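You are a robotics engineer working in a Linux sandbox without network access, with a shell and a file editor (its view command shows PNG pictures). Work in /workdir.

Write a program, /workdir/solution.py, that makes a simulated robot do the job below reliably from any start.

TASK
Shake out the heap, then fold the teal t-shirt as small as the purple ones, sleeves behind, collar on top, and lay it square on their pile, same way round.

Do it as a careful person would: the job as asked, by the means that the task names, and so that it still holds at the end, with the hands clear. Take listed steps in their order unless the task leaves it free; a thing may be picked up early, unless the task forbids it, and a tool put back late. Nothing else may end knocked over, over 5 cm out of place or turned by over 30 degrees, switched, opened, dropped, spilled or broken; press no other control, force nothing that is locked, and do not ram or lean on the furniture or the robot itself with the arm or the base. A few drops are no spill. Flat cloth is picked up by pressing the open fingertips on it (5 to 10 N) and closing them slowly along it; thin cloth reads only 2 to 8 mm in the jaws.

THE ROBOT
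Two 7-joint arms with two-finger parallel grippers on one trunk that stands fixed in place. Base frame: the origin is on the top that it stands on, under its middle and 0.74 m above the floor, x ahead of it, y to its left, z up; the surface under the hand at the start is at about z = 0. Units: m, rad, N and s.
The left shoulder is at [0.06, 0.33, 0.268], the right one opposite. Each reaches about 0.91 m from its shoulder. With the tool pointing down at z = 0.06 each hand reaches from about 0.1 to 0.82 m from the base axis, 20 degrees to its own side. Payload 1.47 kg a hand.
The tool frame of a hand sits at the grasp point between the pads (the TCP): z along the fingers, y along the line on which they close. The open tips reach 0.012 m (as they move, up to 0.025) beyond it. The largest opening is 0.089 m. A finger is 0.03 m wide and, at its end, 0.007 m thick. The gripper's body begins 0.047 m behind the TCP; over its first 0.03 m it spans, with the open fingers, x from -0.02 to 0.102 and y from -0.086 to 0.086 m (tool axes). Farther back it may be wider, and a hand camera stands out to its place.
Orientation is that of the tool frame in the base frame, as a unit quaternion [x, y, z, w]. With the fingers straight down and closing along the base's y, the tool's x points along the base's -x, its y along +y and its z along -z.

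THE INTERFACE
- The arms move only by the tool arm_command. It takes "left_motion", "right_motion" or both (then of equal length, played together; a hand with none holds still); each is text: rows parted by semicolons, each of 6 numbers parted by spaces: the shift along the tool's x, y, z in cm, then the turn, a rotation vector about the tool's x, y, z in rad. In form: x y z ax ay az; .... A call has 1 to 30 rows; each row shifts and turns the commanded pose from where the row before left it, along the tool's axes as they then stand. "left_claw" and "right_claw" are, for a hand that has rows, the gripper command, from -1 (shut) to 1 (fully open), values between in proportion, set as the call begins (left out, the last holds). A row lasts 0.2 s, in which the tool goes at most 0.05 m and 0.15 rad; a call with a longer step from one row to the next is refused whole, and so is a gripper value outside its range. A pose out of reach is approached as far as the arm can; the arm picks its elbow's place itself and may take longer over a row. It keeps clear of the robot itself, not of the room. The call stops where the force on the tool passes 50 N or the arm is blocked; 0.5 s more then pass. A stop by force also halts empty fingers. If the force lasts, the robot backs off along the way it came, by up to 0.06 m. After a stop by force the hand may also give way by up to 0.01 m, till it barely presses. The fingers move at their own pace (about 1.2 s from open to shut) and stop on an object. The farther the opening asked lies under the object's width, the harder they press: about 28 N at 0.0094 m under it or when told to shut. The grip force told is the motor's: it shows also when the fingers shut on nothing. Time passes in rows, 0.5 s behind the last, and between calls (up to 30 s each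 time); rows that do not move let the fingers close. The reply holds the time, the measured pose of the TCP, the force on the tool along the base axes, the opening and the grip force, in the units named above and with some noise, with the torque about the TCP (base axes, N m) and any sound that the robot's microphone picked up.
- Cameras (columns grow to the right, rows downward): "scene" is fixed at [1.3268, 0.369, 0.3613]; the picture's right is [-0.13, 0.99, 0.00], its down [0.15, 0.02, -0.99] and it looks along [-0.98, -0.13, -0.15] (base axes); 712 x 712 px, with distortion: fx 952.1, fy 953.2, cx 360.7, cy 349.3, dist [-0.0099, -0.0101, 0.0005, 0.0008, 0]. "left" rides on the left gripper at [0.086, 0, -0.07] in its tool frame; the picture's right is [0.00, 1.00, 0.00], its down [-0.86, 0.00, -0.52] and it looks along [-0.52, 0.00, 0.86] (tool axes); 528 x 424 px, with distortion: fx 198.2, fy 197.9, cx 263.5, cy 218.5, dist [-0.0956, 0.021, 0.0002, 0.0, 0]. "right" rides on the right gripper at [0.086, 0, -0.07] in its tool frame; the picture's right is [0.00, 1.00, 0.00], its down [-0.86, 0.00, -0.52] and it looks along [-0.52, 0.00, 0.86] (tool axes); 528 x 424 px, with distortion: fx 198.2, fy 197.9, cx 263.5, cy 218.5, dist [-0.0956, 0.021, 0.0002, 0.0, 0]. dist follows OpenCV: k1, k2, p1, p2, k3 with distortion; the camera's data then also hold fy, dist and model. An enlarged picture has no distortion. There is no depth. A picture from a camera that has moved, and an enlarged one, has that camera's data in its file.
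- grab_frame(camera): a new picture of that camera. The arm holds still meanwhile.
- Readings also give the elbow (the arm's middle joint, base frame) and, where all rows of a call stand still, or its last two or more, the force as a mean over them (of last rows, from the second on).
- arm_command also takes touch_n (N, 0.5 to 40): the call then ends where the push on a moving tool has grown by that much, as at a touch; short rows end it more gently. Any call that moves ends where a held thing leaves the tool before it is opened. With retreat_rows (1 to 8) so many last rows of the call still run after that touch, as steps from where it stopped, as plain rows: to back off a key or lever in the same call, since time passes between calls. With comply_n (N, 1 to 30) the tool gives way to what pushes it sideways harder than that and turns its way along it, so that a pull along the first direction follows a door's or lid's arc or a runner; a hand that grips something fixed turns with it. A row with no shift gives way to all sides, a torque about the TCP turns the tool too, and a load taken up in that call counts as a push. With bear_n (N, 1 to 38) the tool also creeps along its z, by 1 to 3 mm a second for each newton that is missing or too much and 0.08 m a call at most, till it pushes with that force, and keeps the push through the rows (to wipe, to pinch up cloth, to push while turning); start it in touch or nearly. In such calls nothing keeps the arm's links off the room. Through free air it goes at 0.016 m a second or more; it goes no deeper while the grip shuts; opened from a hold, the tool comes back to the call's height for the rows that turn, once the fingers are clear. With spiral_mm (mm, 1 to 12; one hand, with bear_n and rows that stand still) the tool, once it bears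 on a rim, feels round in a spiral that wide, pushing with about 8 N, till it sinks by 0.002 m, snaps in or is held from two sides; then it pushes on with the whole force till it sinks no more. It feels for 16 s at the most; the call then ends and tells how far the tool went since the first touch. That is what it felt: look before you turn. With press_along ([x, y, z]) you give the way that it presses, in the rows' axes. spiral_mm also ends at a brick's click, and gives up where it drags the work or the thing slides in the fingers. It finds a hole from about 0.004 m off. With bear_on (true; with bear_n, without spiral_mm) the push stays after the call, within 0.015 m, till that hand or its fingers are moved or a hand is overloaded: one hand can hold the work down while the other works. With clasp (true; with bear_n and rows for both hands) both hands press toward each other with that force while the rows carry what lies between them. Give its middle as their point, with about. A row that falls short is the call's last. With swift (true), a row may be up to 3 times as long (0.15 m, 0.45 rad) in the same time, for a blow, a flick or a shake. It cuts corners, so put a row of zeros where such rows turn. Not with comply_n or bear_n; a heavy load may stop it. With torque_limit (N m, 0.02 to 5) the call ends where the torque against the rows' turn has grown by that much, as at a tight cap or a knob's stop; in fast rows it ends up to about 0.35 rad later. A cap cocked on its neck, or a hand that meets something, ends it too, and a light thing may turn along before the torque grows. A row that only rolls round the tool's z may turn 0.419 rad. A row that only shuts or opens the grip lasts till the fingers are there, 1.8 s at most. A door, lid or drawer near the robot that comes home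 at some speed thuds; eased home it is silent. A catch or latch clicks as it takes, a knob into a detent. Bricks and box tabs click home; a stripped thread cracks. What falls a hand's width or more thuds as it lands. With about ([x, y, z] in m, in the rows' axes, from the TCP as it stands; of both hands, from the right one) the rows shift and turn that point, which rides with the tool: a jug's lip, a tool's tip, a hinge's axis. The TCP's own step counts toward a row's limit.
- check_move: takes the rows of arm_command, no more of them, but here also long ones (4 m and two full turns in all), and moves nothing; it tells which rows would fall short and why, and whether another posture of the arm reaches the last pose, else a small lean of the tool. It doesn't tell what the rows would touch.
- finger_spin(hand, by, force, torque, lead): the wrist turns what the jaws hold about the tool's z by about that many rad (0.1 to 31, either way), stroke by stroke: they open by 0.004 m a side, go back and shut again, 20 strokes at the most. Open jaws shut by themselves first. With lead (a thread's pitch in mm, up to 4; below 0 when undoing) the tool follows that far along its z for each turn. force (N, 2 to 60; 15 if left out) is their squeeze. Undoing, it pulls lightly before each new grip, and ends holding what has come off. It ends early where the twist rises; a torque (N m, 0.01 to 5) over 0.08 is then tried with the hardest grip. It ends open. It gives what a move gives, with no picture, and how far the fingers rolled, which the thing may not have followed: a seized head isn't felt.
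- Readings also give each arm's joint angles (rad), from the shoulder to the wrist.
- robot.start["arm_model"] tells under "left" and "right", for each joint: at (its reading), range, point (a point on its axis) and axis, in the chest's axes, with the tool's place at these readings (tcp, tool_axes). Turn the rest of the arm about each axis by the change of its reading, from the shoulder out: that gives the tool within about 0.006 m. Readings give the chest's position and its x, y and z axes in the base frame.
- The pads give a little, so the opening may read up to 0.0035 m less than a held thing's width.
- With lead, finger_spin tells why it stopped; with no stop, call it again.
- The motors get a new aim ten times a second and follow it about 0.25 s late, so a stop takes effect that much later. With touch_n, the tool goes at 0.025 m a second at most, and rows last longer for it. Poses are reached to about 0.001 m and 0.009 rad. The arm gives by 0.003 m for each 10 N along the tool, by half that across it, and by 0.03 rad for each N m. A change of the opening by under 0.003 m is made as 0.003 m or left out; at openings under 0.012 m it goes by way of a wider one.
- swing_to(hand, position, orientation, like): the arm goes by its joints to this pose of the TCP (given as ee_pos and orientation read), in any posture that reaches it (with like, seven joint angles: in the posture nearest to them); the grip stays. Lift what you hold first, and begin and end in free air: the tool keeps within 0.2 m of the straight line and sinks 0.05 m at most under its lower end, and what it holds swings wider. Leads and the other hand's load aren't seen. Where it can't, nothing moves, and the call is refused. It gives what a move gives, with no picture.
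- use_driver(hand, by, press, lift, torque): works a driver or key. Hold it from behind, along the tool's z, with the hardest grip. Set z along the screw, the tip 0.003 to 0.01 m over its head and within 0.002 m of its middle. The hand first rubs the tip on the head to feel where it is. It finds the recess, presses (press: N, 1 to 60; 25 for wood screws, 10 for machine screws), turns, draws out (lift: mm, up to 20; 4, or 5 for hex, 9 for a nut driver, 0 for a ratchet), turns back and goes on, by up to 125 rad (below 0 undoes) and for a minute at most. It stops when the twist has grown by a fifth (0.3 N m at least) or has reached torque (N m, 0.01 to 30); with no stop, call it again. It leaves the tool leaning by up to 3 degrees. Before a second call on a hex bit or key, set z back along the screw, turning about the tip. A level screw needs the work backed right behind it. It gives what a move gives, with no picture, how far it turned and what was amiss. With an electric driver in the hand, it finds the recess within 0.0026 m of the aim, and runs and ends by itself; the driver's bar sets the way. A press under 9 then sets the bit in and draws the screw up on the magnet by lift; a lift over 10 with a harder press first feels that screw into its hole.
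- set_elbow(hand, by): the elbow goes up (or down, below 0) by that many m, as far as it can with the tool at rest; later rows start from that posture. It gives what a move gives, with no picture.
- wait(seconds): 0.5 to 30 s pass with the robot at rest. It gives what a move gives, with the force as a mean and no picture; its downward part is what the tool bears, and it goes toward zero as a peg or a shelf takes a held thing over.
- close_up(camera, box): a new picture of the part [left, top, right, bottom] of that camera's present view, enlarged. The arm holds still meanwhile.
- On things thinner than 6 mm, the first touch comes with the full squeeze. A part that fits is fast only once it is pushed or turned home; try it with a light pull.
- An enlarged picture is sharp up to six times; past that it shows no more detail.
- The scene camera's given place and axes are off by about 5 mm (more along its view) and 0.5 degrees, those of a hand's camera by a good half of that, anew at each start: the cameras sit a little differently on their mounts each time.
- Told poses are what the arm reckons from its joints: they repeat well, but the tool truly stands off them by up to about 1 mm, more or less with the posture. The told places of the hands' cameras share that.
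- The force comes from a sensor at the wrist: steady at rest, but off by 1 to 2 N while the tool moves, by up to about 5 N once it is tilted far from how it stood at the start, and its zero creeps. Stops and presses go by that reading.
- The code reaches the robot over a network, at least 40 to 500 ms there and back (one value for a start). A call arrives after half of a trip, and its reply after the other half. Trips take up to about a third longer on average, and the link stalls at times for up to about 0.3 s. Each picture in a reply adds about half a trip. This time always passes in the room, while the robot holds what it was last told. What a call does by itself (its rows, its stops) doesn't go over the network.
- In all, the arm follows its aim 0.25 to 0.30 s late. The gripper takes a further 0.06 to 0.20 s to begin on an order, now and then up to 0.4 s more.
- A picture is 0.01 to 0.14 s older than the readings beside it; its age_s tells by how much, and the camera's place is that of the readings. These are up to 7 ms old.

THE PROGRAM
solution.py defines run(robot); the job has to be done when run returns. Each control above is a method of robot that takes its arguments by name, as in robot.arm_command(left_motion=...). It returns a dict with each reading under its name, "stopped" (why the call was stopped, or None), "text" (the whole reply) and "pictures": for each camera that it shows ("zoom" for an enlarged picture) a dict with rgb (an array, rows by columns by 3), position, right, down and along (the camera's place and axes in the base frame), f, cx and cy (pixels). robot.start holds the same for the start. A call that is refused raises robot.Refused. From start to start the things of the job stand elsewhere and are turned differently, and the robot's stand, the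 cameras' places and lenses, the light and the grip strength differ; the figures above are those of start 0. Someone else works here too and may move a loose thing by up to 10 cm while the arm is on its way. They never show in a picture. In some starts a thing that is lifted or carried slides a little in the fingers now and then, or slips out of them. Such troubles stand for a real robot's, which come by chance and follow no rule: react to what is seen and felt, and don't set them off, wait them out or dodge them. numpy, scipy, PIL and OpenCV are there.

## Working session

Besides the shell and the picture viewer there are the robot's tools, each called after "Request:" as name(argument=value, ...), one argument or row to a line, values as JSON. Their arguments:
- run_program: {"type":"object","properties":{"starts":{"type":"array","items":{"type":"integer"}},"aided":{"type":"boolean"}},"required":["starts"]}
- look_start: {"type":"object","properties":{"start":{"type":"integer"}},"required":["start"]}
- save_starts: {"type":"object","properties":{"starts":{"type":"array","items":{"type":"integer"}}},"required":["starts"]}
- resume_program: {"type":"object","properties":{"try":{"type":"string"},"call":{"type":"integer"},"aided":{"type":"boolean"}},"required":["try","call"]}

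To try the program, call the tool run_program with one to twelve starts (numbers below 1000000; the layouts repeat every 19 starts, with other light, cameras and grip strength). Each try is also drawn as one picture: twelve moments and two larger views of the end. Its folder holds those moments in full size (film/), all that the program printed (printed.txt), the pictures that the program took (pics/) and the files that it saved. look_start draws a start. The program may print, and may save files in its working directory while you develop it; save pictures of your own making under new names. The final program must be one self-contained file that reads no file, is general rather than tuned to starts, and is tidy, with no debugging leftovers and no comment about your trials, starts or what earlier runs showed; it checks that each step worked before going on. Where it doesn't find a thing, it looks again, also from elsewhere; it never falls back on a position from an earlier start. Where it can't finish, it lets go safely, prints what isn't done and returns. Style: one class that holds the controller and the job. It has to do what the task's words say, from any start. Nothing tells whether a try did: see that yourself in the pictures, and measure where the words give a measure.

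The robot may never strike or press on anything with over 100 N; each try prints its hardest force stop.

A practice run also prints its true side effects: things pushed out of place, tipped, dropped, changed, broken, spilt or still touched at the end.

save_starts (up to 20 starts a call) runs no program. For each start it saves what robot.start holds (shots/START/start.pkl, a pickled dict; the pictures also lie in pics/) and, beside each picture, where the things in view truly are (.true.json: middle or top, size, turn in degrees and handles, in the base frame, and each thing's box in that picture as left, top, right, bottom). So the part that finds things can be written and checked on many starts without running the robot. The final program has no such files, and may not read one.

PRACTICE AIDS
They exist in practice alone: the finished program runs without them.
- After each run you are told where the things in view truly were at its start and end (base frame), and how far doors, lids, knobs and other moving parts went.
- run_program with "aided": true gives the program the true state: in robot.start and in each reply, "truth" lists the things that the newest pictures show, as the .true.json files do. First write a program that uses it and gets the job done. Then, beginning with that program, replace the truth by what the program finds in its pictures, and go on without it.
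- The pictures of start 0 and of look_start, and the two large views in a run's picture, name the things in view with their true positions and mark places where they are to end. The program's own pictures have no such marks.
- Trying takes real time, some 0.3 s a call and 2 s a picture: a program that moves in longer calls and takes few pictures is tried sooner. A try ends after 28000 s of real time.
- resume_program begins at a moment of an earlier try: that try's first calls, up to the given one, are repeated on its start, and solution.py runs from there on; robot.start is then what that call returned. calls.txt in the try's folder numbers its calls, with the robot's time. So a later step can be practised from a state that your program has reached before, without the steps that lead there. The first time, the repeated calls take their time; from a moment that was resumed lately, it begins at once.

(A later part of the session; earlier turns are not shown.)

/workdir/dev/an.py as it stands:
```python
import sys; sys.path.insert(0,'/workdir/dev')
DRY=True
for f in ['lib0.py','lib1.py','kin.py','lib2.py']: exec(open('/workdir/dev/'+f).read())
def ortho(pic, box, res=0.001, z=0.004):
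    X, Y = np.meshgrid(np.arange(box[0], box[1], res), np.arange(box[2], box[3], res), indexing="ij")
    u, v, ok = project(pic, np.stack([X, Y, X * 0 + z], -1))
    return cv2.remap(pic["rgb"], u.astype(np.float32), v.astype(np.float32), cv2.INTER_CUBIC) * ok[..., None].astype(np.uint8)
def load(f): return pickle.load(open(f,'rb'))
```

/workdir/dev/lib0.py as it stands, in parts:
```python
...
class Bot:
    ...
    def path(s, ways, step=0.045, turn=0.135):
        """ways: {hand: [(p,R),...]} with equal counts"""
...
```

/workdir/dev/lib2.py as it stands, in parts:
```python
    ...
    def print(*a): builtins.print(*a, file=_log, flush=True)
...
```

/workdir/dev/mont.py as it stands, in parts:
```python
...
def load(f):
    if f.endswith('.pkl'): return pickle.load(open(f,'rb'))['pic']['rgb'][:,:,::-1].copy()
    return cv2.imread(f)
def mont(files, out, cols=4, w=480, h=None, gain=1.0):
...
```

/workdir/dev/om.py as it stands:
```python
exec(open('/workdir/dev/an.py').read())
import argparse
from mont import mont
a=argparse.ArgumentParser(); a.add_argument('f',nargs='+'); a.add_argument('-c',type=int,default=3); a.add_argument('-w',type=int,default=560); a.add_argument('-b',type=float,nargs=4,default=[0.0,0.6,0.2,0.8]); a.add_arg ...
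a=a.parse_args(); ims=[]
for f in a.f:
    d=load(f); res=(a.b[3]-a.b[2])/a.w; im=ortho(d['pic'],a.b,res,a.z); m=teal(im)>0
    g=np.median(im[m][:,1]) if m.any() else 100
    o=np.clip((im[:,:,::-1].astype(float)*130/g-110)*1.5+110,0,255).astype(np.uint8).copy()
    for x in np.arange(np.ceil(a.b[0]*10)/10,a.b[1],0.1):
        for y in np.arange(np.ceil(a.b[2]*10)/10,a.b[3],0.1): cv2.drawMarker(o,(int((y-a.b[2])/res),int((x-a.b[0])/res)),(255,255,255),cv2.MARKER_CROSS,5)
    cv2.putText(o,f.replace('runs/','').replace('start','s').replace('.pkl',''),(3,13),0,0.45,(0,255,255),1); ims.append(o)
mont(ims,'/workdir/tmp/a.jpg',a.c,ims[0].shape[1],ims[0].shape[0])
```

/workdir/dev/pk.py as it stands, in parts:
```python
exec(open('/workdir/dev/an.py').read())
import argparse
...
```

View /workdir/tmp/a.jpg

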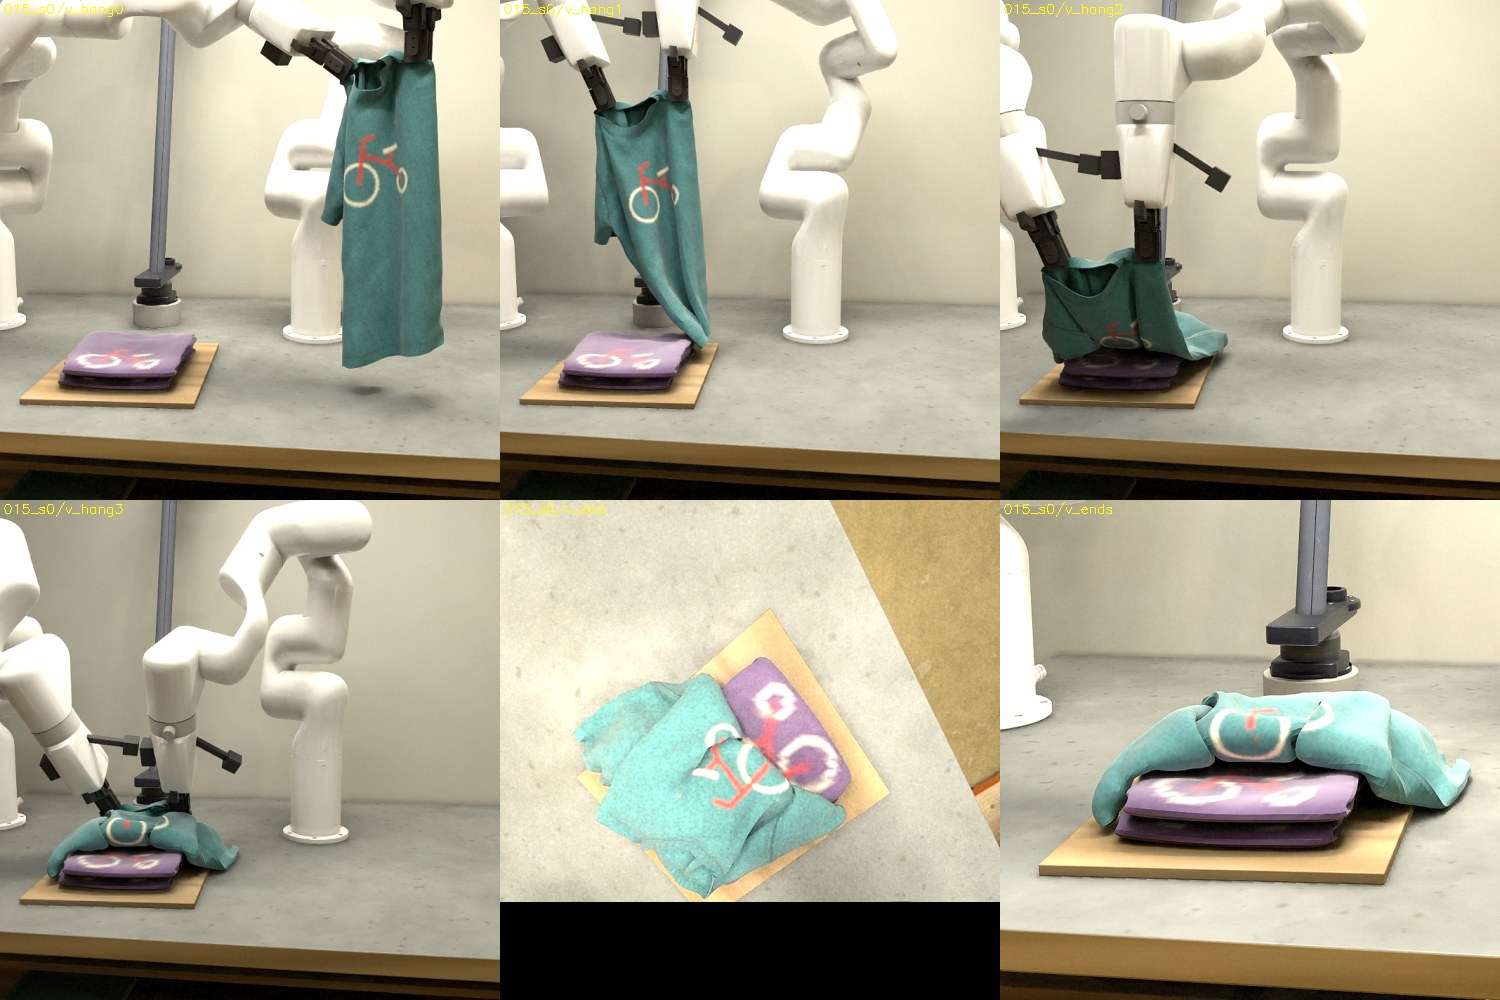

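```bash
cd /workdir; python3 dev/om.py $(for s in 0 1 3 5 11 12; do echo runs/005_start$s/v_a0.pkl; done) $(for s in 0 1 3 5 11 12; do echo runs/005_start$s/v_a1.pkl; done) $(for s in 0 1 3 5 11 12; do echo runs/005_start$s/v_a2.pkl; done) -c 6 -w 300 -b 0.05 0.65 0.15 0.9; cat runs/005_start1/log.txt | cut -c1-220
```

```text
variant 1
#1 t=2.3 rt=2.2/2 l p=[0.329 0.399 0.213] F=[ 0.2 -0.1  0.2] w=0.0445 q=[-0.19 -0.68 -0.06  2.67 -0.04  1.15  1.08]
#1 t=2.3 rt=2.2/2 r p=[ 0.42 -0.1   0.35] F=[ 0.3 -0.1 -0.5] w=0.0888 q=[ 0.52 -0.31  0.04  2.06  0.02  1.23 -0.02]
#2 t=3.5 rt=4.1/6 l p=[0.329 0.399 0.093] F=[ 0.2 -0.1  0.2] w=0.0445 q=[-0.2  -0.43 -0.06  2.89 -0.04  0.69  1.08]
#3 t=6.7 rt=26.0/32 l p=[0.328 0.399 0.093] F=[-0.2 -0.1  0.1] w=0.0045 q=[-0.2  -0.44 -0.06  2.89 -0.04  0.69  1.08]
#4 t=8.9 rt=17.8/50 l p=[0.4   0.281 0.461] F=[ 0.3 -0.8 -0.1] w=0.0039 q=[ 0.23 -0.35 -0.06  1.71 -0.02  1.78  0.02]
#5 t=10.1 rt=7.5/58 l p=[0.401 0.281 0.458] F=[ 0.1 -0.6 -0.8] w=0.0039 q=[ 0.22 -0.35 -0.06  1.72 -0.02  1.78  0.02]
   TRUTH {'centre': [0.384, 0.28, 0.288], 'corners': [[0.468, 0.32, 0.366], [0.425, 0.353, 0.353], [0.277, 0.276, 0.151], [0.386, 0.205, 0.238]], 'top_z': 0.451, 'own_corners': [[0.351, 0.261, 0.115], [0.354, 0.321, 0.10
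#6 t=13.1 rt=19.8/77 l p=[0.362 0.65  0.042] F=[-0.2 -0.3  0.7] w=0.0039 q=[-0.3   0.27 -0.5   2.36  0.26  0.55 -0.19]
#7 t=15.1 rt=15.9/93 l p=[0.362 0.65  0.042] F=[-0.1  0.2  0. ] w=0.0440 q=[-0.3   0.27 -0.5   2.36  0.26  0.55 -0.18]
#8 t=16.3 rt=6.6/100 l p=[0.362 0.649 0.141] F=[-0.1 -0.2 -0.4] w=0.0440 q=[-0.24  0.01 -0.58  2.3   0.02  0.82 -0.01]
#9 t=17.8 rt=1.5/101 l p=[0.345 0.515 0.501] F=[-0.2 -0.2 -0.2] w=0.0888 q=[-0.12 -0.51 -0.27  1.75 -0.18  1.68  0.17]
#10 pic a0 rt=1.5 (424, 528, 3)
   TRUTH {'centre': [0.384, 0.52, 0.018], 'corners': [[0.436, 0.674, 0.002], [0.346, 0.659, 0.035], [0.287, 0.371, 0.019], [0.428, 0.338, 0.008]], 'top_z': 0.053, 'own_corners': [[0.43, 0.348, 0.006], [0.359, 0.382, 0.00
#11 t=20.0 rt=1.6/105 l p=[0.415 0.367 0.119] F=[0.  0.  0.1] w=0.0501 q=[ 0.4  -0.24 -0.52  2.6  -0.16  0.76 -1.1 ]
#12 t=21.0 rt=3.0/108 l p=[0.416 0.367 0.036] F=[0.5 0.  0.1] w=0.0501 q=[ 0.45  0.05 -0.54  2.66  0.06  0.44 -1.27]
#13 t=22.2 rt=5.4/113 l p=[0.415 0.367 0.027] F=[-0.1 -0.1  0.5] w=0.0501 q=[ 0.44  0.08 -0.53  2.66  0.11  0.41 -1.3 ]
#14 t=25.8 rt=20.0/133 l p=[0.417 0.367 0.027] F=[-1.  -0.9  7.1] w=0.0048 q=[ 0.44  0.09 -0.53  2.65  0.11  0.42 -1.3 ]
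#15 t=28.4 rt=17.1/150 l p=[0.398 0.281 0.557] F=[ 0.  -0.2 -0.9] w=0.0048 q=[ 0.32 -0.15 -0.14  1.2  -0.03  2.09  0.02]
#16 t=29.9 rt=6.4/157 l p=[0.399 0.28  0.557] F=[ 0.1 -0.4 -1. ] w=0.0048 q=[ 0.35 -0.15 -0.17  1.2  -0.03  2.1   0.03]
   TRUTH {'centre': [0.369, 0.292, 0.309], 'corners': [[0.464, 0.3, 0.238], [0.315, 0.364, 0.14], [0.296, 0.248, 0.337], [0.397, 0.223, 0.291]], 'top_z': 0.556, 'own_corners': [[0.431, 0.283, 0.537], [0.301, 0.263, 0.316
#17 t=33.7 rt=23.3/180 l p=[0.361 0.76  0.04 ] F=[ 0.1 -0.2  0. ] w=0.0048 q=[-0.39  0.55 -0.6   2.    0.46  0.73 -0.32]
#18 t=35.3 rt=9.1/189 l p=[0.362 0.76  0.04 ] F=[ 0.  -0.1  0. ] w=0.0448 q=[-0.39  0.55 -0.61  2.    0.46  0.73 -0.31]
#19 t=36.7 rt=1.8/191 l p=[0.362 0.76  0.141] F=[ 0.2 -0.4  0. ] w=0.0448 q=[-0.31  0.36 -0.71  1.95  0.29  0.94 -0.2 ]
#20 t=38.3 rt=1.2/192 l p=[0.343 0.515 0.5  ] F=[ 0.  -0.9 -0.1] w=0.0885 q=[-0.02 -0.54 -0.32  1.77 -0.22  1.68  0.21]
#21 pic a1 rt=1.3 (424, 528, 3)
   TRUTH {'centre': [0.382, 0.523, 0.013], 'corners': [[0.373, 0.794, 0.012], [0.354, 0.788, 0.012], [0.313, 0.345, 0.014], [0.427, 0.304, 0.005]], 'top_z': 0.05, 'own_corners': [[0.371, 0.789, 0.002], [0.334, 0.506, 0.0
#22 t=40.0 rt=1.5/195 l p=[0.358 0.772 0.119] F=[0.4 0.6 0.1] w=0.0496 q=[-0.36  0.43 -0.68  1.91  0.34  0.93  0.21]
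#22 t=40.0 rt=1.5/195 r p=[0.41  0.331 0.122] F=[ 1.5 -0.4 -0.4] w=0.0501 q=[ 0.89  0.83  0.28  1.32 -0.34  0.62 -0.78] SHORT 0.004
#23 t=41.1 rt=3.9/199 l p=[0.359 0.773 0.035] F=[ 0.1 -0.2  0. ] w=0.0496 q=[-0.43  0.58 -0.58  1.96  0.46  0.74  0.13]
#23 t=41.1 rt=3.9/199 r p=[0.406 0.333 0.035] F=[-0.3 -0.3  2.2] w=0.0501 q=[ 0.9   0.98  0.26  1.29 -0.36  0.52 -0.77]
#24 t=42.4 rt=5.6/204 l p=[0.359 0.774 0.025] F=[-0.1 -0.2  0.1] w=0.0496 q=[-0.44  0.6  -0.57  1.95  0.48  0.72  0.12]
#24 t=42.4 rt=5.6/204 r p=[0.406 0.334 0.032] F=[-0.7 -0.6  3. ] w=0.0507 q=[ 0.91  1.    0.26  1.28 -0.36  0.52 -0.78]
#25 t=45.5 rt=17.6/222 l p=[0.36  0.775 0.025] F=[-0.6 -2.5  7.2] w=0.0048 q=[-0.45  0.61 -0.56  1.95  0.48  0.72  0.12]
#25 t=45.5 rt=17.6/222 r p=[0.407 0.336 0.029] F=[-0.9 -2.3  6.2] w=0.0020 q=[ 0.91  1.01  0.25  1.26 -0.36  0.52 -0.77]
span 0.44546793173668087
#26 t=48.9 rt=21.9/244 l p=[0.5   0.393 0.495] F=[ 0.  -0.9 -0.5] w=0.0045 q=[ 0.14  0.02 -0.29  1.24  0.    1.85  0.  ] SHORT 0.006
#26 t=48.9 rt=21.9/244 r p=[ 0.501 -0.048  0.496] F=[ 0.   0.1 -1.4] w=0.0020 q=[ 0.58  0.02 -0.01  1.34 -0.    1.48  0.  ] SHORT 0.005
   TRUTH {'centre': [0.49, 0.187, 0.379], 'corners': [[0.524, -0.033, 0.474], [0.522, 0.396, 0.481], [0.457, 0.387, 0.477], [0.48, -0.063, 0.459]], 'top_z': 0.5, 'own_corners': [[0.515, 0.395, 0.473], [0.503, 0.233, 0.27
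#27 t=50.7 rt=7.3/251 l p=[0.499 0.393 0.495] F=[ 0.2 -0.8 -0.5] w=0.0045 q=[ 0.14  0.01 -0.29  1.25 -0.    1.84  0.  ]
#27 t=50.7 rt=7.3/251 r p=[ 0.501 -0.048  0.496] F=[-0.1  0.  -1.3] w=0.0020 q=[ 0.58  0.02 -0.01  1.34 -0.    1.48  0.  ]
#28 t=51.5 rt=4.4/256 l p=[0.5   0.408 0.494] F=[ 0.3 -1.3 -0.3] w=0.0045 q=[ 0.13  0.02 -0.31  1.24  0.    1.84 -0.03]
#29 t=54.5 rt=12.7/268 l p=[0.631 0.701 0.121] F=[ 0.1 -0.5 -0.6] w=0.0045 q=[-0.29  0.77 -0.41  1.34  0.35  0.96 -0.18]
#29 t=54.5 rt=12.7/268 r p=[0.631 0.24  0.122] F=[ 0.1 -1.4 -2.2] w=0.0020 q=[ 0.77  0.94  0.01  1.26 -0.04  0.24  0.02]
   TRUTH {'centre': [0.63, 0.482, 0.003], 'corners': [[0.656, 0.255, 0.071], [0.651, 0.713, 0.11], [0.595, 0.681, 0.099], [0.617, 0.235, 0.088]], 'top_z': 0.124, 'own_corners': [[0.646, 0.709, 0.1], [0.65, 0.529, -0.096]
#30 t=57.9 rt=22.7/291 l p=[0.26 0.71 0.04] F=[ 0.4 -0.3 -0.3] w=0.0045 q=[-0.4   0.28 -0.66  2.39  0.32  0.56 -0.23]
#30 t=57.9 rt=22.7/291 r p=[0.261 0.249 0.038] F=[0.3 0.5 0. ] w=0.0020 q=[ 1.12  0.71  0.15  1.6  -0.14  0.84  0.08]
#31 t=60.7 rt=12.4/304 l p=[0.258 0.71  0.04 ] F=[-0.1 -0.2 -0.1] w=0.0445 q=[-0.4   0.27 -0.67  2.39  0.32  0.56 -0.23]
#31 t=60.7 rt=12.4/304 r p=[0.26  0.249 0.039] F=[ 0.4  0.3 -0.1] w=0.0445 q=[ 1.12  0.71  0.15  1.6  -0.13  0.84  0.08]
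#32 t=62.1 rt=4.7/308 l p=[0.258 0.71  0.14 ] F=[ 0.1 -0.4 -0.2] w=0.0445 q=[-0.31 -0.02 -0.78  2.33 -0.02  0.83  0.02]
#32 t=62.1 rt=4.7/308 r p=[0.26  0.249 0.138] F=[ 0.2 -0.2 -0.3] w=0.0445 q=[ 1.1   0.57  0.18  1.52 -0.11  1.06  0.07]
#33 t=63.7 rt=1.4/310 r p=[ 0.42  -0.1    0.349] F=[ 0.2 -0.3 -0.4] w=0.0445 q=[ 0.72 -0.32 -0.13  2.06 -0.04  1.22  0.03]
#34 t=65.1 rt=2.2/312 l p=[0.345 0.513 0.5  ] F=[ 1.  -1.1 -0.6] w=0.0888 q=[-0.09 -0.52 -0.28  1.76 -0.19  1.68  0.18]
#35 pic a2 rt=1.0 (424, 528, 3)
   TRUTH {'centre': [0.348, 0.484, 0.006], 'corners': [[0.438, 0.313, 0.002], [0.524, 0.626, 0.009], [0.242, 0.732, 0.023], [0.255, 0.223, 0.007]], 'top_z': 0.03, 'own_corners': [[0.255, 0.731, 0.013], [0.45, 0.525, 0.01
```

View /workdir/tmp/a.jpg

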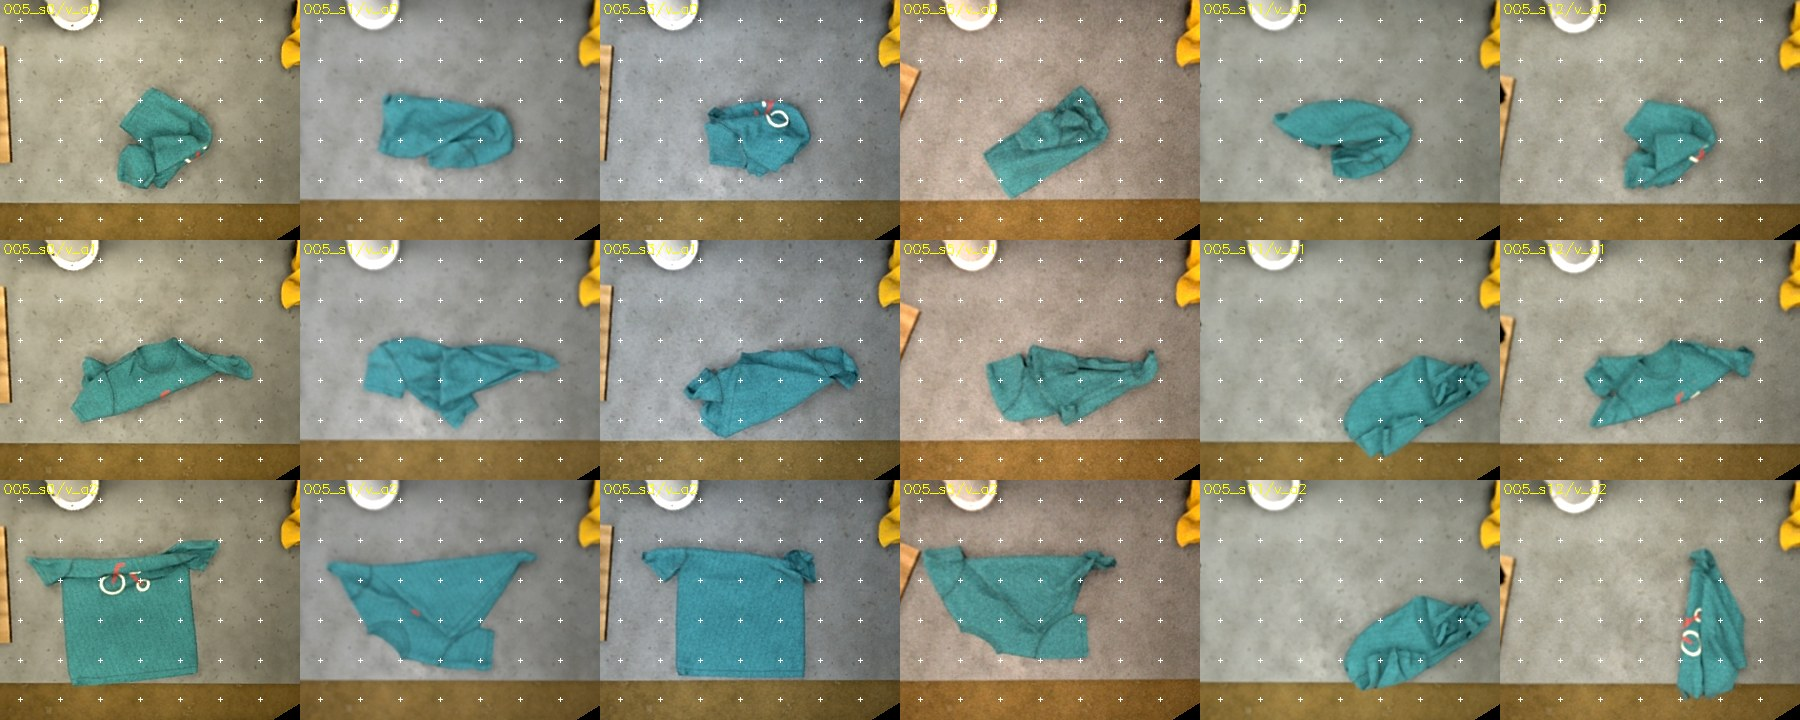

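```bash
mkdir -p /workdir/w && cd /workdir/w && cat > core.py <<'EOF'
"""Shakes out a t-shirt, folds it and lays it on the pile of folded ones.

Points on the table are complex numbers x + iy. Points of the shirt are complex too:
the real part runs from the hem to the collar, the imaginary part across.
"""
from collections import namedtuple

import cv2
import numpy as np
from scipy.ndimage import binary_fill_holes
from scipy.optimize import minimize
from scipy.spatial.transform import Rotation

# A hand: place, height, the side its camera stands on, and where the fingers lean to (rad).
Pose = namedtuple("Pose", "xy z yaw lean", defaults=(0j,))
# A picture redrawn from straight above, and the mask of one thing in it.
Plan = namedtuple("Plan", "rgb mask seen points")
# The shirt's pattern laid on the table; what lies beyond the crease is turned over.
Fit = namedtuple("Fit", "origin axis normal offset score")

MAIN, AID = 0, 1                    # the arm on the side of the free table, and the other one
BASE = (0.06 + 0.33j, 0.06 - 0.33j)
SHOULDER_Z, WRIST, ARM = 0.268, 0.247, 0.635
MAX_OPENING = 0.089
PINCH = 0.036                       # opening with which an edge is taken
TOUCH_Z = 0.033                     # the fingertips are just clear of flat cloth
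FAR = 0.85                          # farthest pinch from an arm's base

CELL, CORNER, CELLS = 0.002, -0.3 - 0.6j, (560, 850)

HALF = np.array([0, 0.158j, 0.25 + 0.158j, 0.222 + 0.195j, 0.31 + 0.246j, 0.365 + 0.16j, 0.43 + 0.053j,
                 0.414 + 0.03j, 0.41])
PATTERN = np.r_[HALF, HALF[-2:0:-1].conj()]
OUTLINE = np.concatenate([np.linspace(a, b, 8, endpoint=False) for a, b in zip(PATTERN, np.roll(PATTERN, -1))])
MIDDLE = 0.215
HEM, TIP = HALF[1], HALF[4]


def cis(angle):
    return np.exp(1j * angle)


def deg(angle):
    return np.radians(angle)


def unit(z):
    return z / max(abs(z), 1e-9)


def along(z, direction):
    return (z * np.conj(direction)).real


def wrap(angle, period=2 * np.pi):
    return (angle + period / 2) % period - period / 2


class ShirtFolder:
    """The controller of both arms and the job that they do."""

    # ---------------------------------------------------------------- seeing

    @staticmethod
    def is_teal(rgb):
        r, g, b = np.moveaxis(cv2.GaussianBlur(rgb, (0, 0), 0.8) + 4.0, -1, 0)
        return (g > 1.25 * r) & (b > 1.15 * r) & (b < 1.3 * g) & (g > 20)

    def plan(self, picture, colour, z):
        """Redraws a picture on the level z and finds the largest thing of a colour."""
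        i, j = np.indices(CELLS, np.float32)
        ray = np.stack([CORNER.real + CELL * i, self.side * (CORNER.imag + CELL * j), np.full(CELLS, z)], -1)
        x, y, depth = ((ray - picture["position"]) @ np.array([picture[k] for k in ("right", "down", "along")]).T).T
        x, y = (x / np.maximum(depth, 1e-3)).T, (y / np.maximum(depth, 1e-3)).T
        square = x * x + y * y
        k1, k2 = picture["dist"][:2] if picture.get("dist") is not None else (0, 0)
        bend = 1 + square * (k1 + square * k2)
        u = picture["cx"] + picture["f"] * x * bend
        v = picture["cy"] + picture.get("fy", picture["f"]) * y * bend
        rows, columns = picture["rgb"].shape[:2]
        seen = (square < 5) & (u >= 0) & (u <= columns - 1) & (v >= 0) & (v <= rows - 1)
        u, v = (np.where(seen, w, -9).astype(np.float32) for w in (u, v))
        rgb = cv2.remap(picture["rgb"], u, v, cv2.INTER_LINEAR)
        mask = cv2.morphologyEx(colour(rgb).astype(np.uint8), cv2.MORPH_OPEN, np.ones((3, 3)))
        count, labels, stats, _ = cv2.connectedComponentsWithStats(
            cv2.morphologyEx(mask, cv2.MORPH_CLOSE, np.ones((7, 7))))
        mask = binary_fill_holes(labels == 1 + np.argmax(stats[1:, 4])) if count > 1 else mask > 0
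        return Plan(rgb, mask, seen, CORNER + CELL * (np.argwhere(mask) @ [1, 1j]))

    @staticmethod
    def draw(polygons, corner, cell, shape):
        """The mask that these polygons cover."""
        image = np.zeros(shape, np.uint8)
        for polygon in polygons:
            z = (polygon - corner) / cell * 16
            cv2.fillPoly(image, [np.rint(np.c_[z.imag, z.real]).astype(np.int32)], 1, shift=4)
        return image > 0

    @staticmethod
    def layers(fit):
        """The outlines of the part before the crease and of the part turned over."""
        beyond = along(OUTLINE - MIDDLE, fit.normal) - fit.offset
        over = np.maximum(beyond, 0)
        parts = [OUTLINE - over * fit.normal, OUTLINE - (beyond + over) * fit.normal]
        return [fit.origin + fit.axis * part for part in parts[:1 + (over.max() > 0)]]

    def refine(self, plan, fit, creased):
        """Shifts and turns the pattern, and its crease, till it covers the shirt best."""
        low = np.maximum(np.argwhere(plan.mask).min(0) - 30, 0)
        high = np.argwhere(plan.mask).max(0) + 30
        mask = plan.mask[low[0]:high[0], low[1]:high[1]]
        corner, middle = CORNER + CELL * complex(*low), fit.origin + fit.axis * MIDDLE

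        def varied(step):
            x, y, turn, swivel, shift = np.r_[step, 0, 0][:5]
            axis = fit.axis * cis(0.06 * turn)
            return Fit(middle + 0.012 * complex(x, y) - axis * MIDDLE, axis, fit.normal * cis(0.06 * swivel),
                       fit.offset + 0.012 * shift, 0)

        def miss(step):
            drawn = self.draw(self.layers(varied(step)), corner, CELL, mask.shape)
            return np.count_nonzero(drawn ^ mask) / np.count_nonzero(drawn | mask)

        n = 5 if creased else 3
        best = minimize(miss, np.zeros(n), method="Nelder-Mead",
                        options=dict(initial_simplex=np.eye(n + 1, n, -1), xatol=0.05, fatol=1e-3, maxfev=40 * n))
        return varied(best.x)._replace(score=1 - best.fun)

    def fit_flat(self, plan):
        """Where the pattern, lying open, covers the shirt best."""
        centre, small = plan.points.mean(), plan.mask[::4, ::4]
        fits = [Fit(centre - axis * MIDDLE, axis, 1, 1, 0) for axis in cis(deg(np.arange(0, 360, 6)))]
        misses = [np.count_nonzero(self.draw(self.layers(f), CORNER, 4 * CELL, small.shape) ^ small) for f in fits]
        return self.refine(plan, fits[np.argmin(misses)], False)

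    def fit_creased(self, plan):
        """Where the pattern, folded once along a long side of the shirt's outline, covers it best."""
        cell, corner, shape = 0.008, -0.52 - 0.32j, (70, 80)
        grid = corner + cell * (np.moveaxis(np.indices(shape), 0, -1) @ [1, 1j])
        if self.creases is None:
            fits, masks = [], []
            for normal in cis(deg(np.arange(0, 360, 6))):
                for offset in np.arange(0, along(OUTLINE - MIDDLE, normal).max(), 0.02):
                    fit = Fit(-offset - MIDDLE / normal, 1 / normal, normal, offset, 0)
                    centre = grid[self.draw(self.layers(fit), corner, cell, shape)].mean()
                    fits.append(fit._replace(origin=fit.origin - 1j * centre.imag))
                    masks.append(self.draw(self.layers(fits[-1]), corner, cell, shape).ravel())
            self.creases = fits, np.array(masks, np.float32)
        fits, masks = self.creases
        hull = cv2.convexHull(np.c_[plan.points.real, plan.points.imag].astype(np.float32))
        hull = cv2.approxPolyDP(hull, 0.015, True)[:, 0] @ [1, 1j]
        centre, found = plan.points.mean(), []
        for a, b in zip(hull, np.roll(hull, 1)):
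            if abs(b - a) < 0.12:
                continue
            outward = unit(b - a) * 1j * np.sign(along(a - centre, (b - a) * 1j))
            foot = centre + outward * (along(a - centre, outward) - 0.006)
            mask = self.lookup(plan.mask, foot + outward * grid).ravel().astype(np.float32)
            both = masks @ mask
            scores = both / (masks.sum(1) + mask.sum() - both)
            for k in np.argsort(-scores)[:2]:
                found.append(fits[k]._replace(origin=foot + outward * fits[k].origin, axis=outward * fits[k].axis,
                                              score=scores[k]))
        found = [self.refine(plan, fit, True) for fit in sorted(found, key=lambda f: -f.score)[:3]]
        return max(found, key=lambda f: f.score, default=Fit(centre, 1, 1, 1, 0))

    @staticmethod
    def lookup(image, points):
        """The cells of a plan at these points."""
        z = (np.asarray(points) - CORNER) / CELL
        return image[np.clip(np.rint(z.real), 0, CELLS[0] - 1).astype(int),
                     np.clip(np.rint(z.imag), 0, CELLS[1] - 1).astype(int)]

    def print_on(self, plan, colour):
        """The points of the picture printed on a shirt."""
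        inner = cv2.erode(plan.mask.astype(np.uint8), np.ones((9, 9))) > 0
        red = plan.rgb[..., 0].astype(float)
        marks = inner & ~colour(plan.rgb) & (red > 1.5 * np.median(red[plan.mask]))
        return CORNER + CELL * (np.argwhere(marks) @ [1, 1j])
EOF
cat > tfit.py <<'EOF'
import sys, pickle, time; sys.path.insert(0,'/workdir/dev')
exec(open('/workdir/w/core.py').read())
from mont import mont
s=ShirtFolder.__new__(ShirtFolder); s.side=1; s.creases=None
ims=[]
for f in sys.argv[1:]:
    d=pickle.load(open(f,'rb')); t=time.process_time(); p=s.plan(d['pic'],s.is_teal,0.006); t1=time.process_time()
    a=s.fit_flat(p); t2=time.process_time(); c=s.fit_creased(p); t3=time.process_time(); pr=s.print_on(p,s.is_teal)
    print(f,'area %.4f flat %.3f th %.0f creased %.3f off %.3f n %.0f print %.5f  t %.2f %.2f %.2f'%(len(p.points)*CELL**2,a.score,np.degrees(np.angle(a.axis)),c.score,c.offset,np.degrees(np.angle(c.normal)),len(pr)*CELL**2,t1-t,t2-t1,t3-t2))
    im=p.rgb[:,:,::-1].copy()
    for fit,col in ((a,(0,255,255)),(c,(0,0,255))):
        for L in s.layers(fit):
            z=(L-CORNER)/CELL*16; cv2.polylines(im,[np.rint(np.c_[z.imag,z.real]).astype(np.int32)],True,col,1,cv2.LINE_AA,shift=4)
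    im=im[140:470,370:750].copy(); cv2.putText(im,'%s %.2f %.2f'%(f[5:].replace('start','s')[:-4],a.score,c.score),(3,13),0,0.45,(255,255,255),1); ims.append(im)
mont(ims,'/workdir/tmp/a.jpg',4,380,330)
EOF
cd /workdir; python3 w/tfit.py runs/005_start{0,1,3,5,11,12}/v_a2.pkl runs/006_start3/v_b0z.pkl runs/012_start0/v_g0.pkl runs/005_start{0,1,5}/v_a1.pkl runs/007_start3/v_c1.pkl
```

```text
runs/005_start0/v_a2.pkl area 0.1079 flat 0.745 th -175 creased 0.917 off 0.099 n 1 print 0.00279  t 0.11 0.02 0.24
runs/005_start1/v_a2.pkl area 0.0904 flat 0.632 th 48 creased 0.940 off 0.047 n -137 print 0.00012  t 0.12 0.02 0.08
runs/005_start3/v_a2.pkl area 0.1068 flat 0.726 th 90 creased 0.942 off 0.094 n -4 print 0.00000  t 0.11 0.02 0.11
runs/005_start5/v_a2.pkl area 0.0844 flat 0.609 th 39 creased 0.873 off 0.044 n -148 print 0.00000  t 0.11 0.02 0.11
runs/005_start11/v_a2.pkl area 0.0497 flat 0.415 th -114 creased 0.690 off 0.001 n -90 print 0.00000  t 0.09 0.03 0.12
runs/005_start12/v_a2.pkl area 0.0413 flat 0.462 th 8 creased 0.582 off -0.000 n 90 print 0.00052  t 0.10 0.04 0.12
runs/006_start3/v_b0z.pkl area 0.1395 flat 0.949 th 97 creased 0.952 off 0.208 n 180 print 0.00000  t 0.08 0.01 0.09
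runs/012_start0/v_g0.pkl area 0.1338 flat 0.885 th -59 creased 0.924 off 0.162 n -11 print 0.00000  t 0.11 0.02 0.09
runs/005_start0/v_a1.pkl area 0.0451 flat 0.379 th -123 creased 0.609 off -0.000 n -90 print 0.00000  t 0.10 0.02 0.08
runs/005_start1/v_a1.pkl area 0.0565 flat 0.448 th -45 creased 0.692 off 0.001 n 163 print 0.00000  t 0.10 0.02 0.09
runs/005_start5/v_a1.pkl area 0.0517 flat 0.452 th -35 creased 0.680 off 0.000 n -90 print 0.00000  t 0.10 0.02 0.08
runs/007_start3/v_c1.pkl area 0.1089 flat 0.770 th 93 creased 0.959 off 0.090 n -85 print 0.00000  t 0.10 0.02 0.09
```

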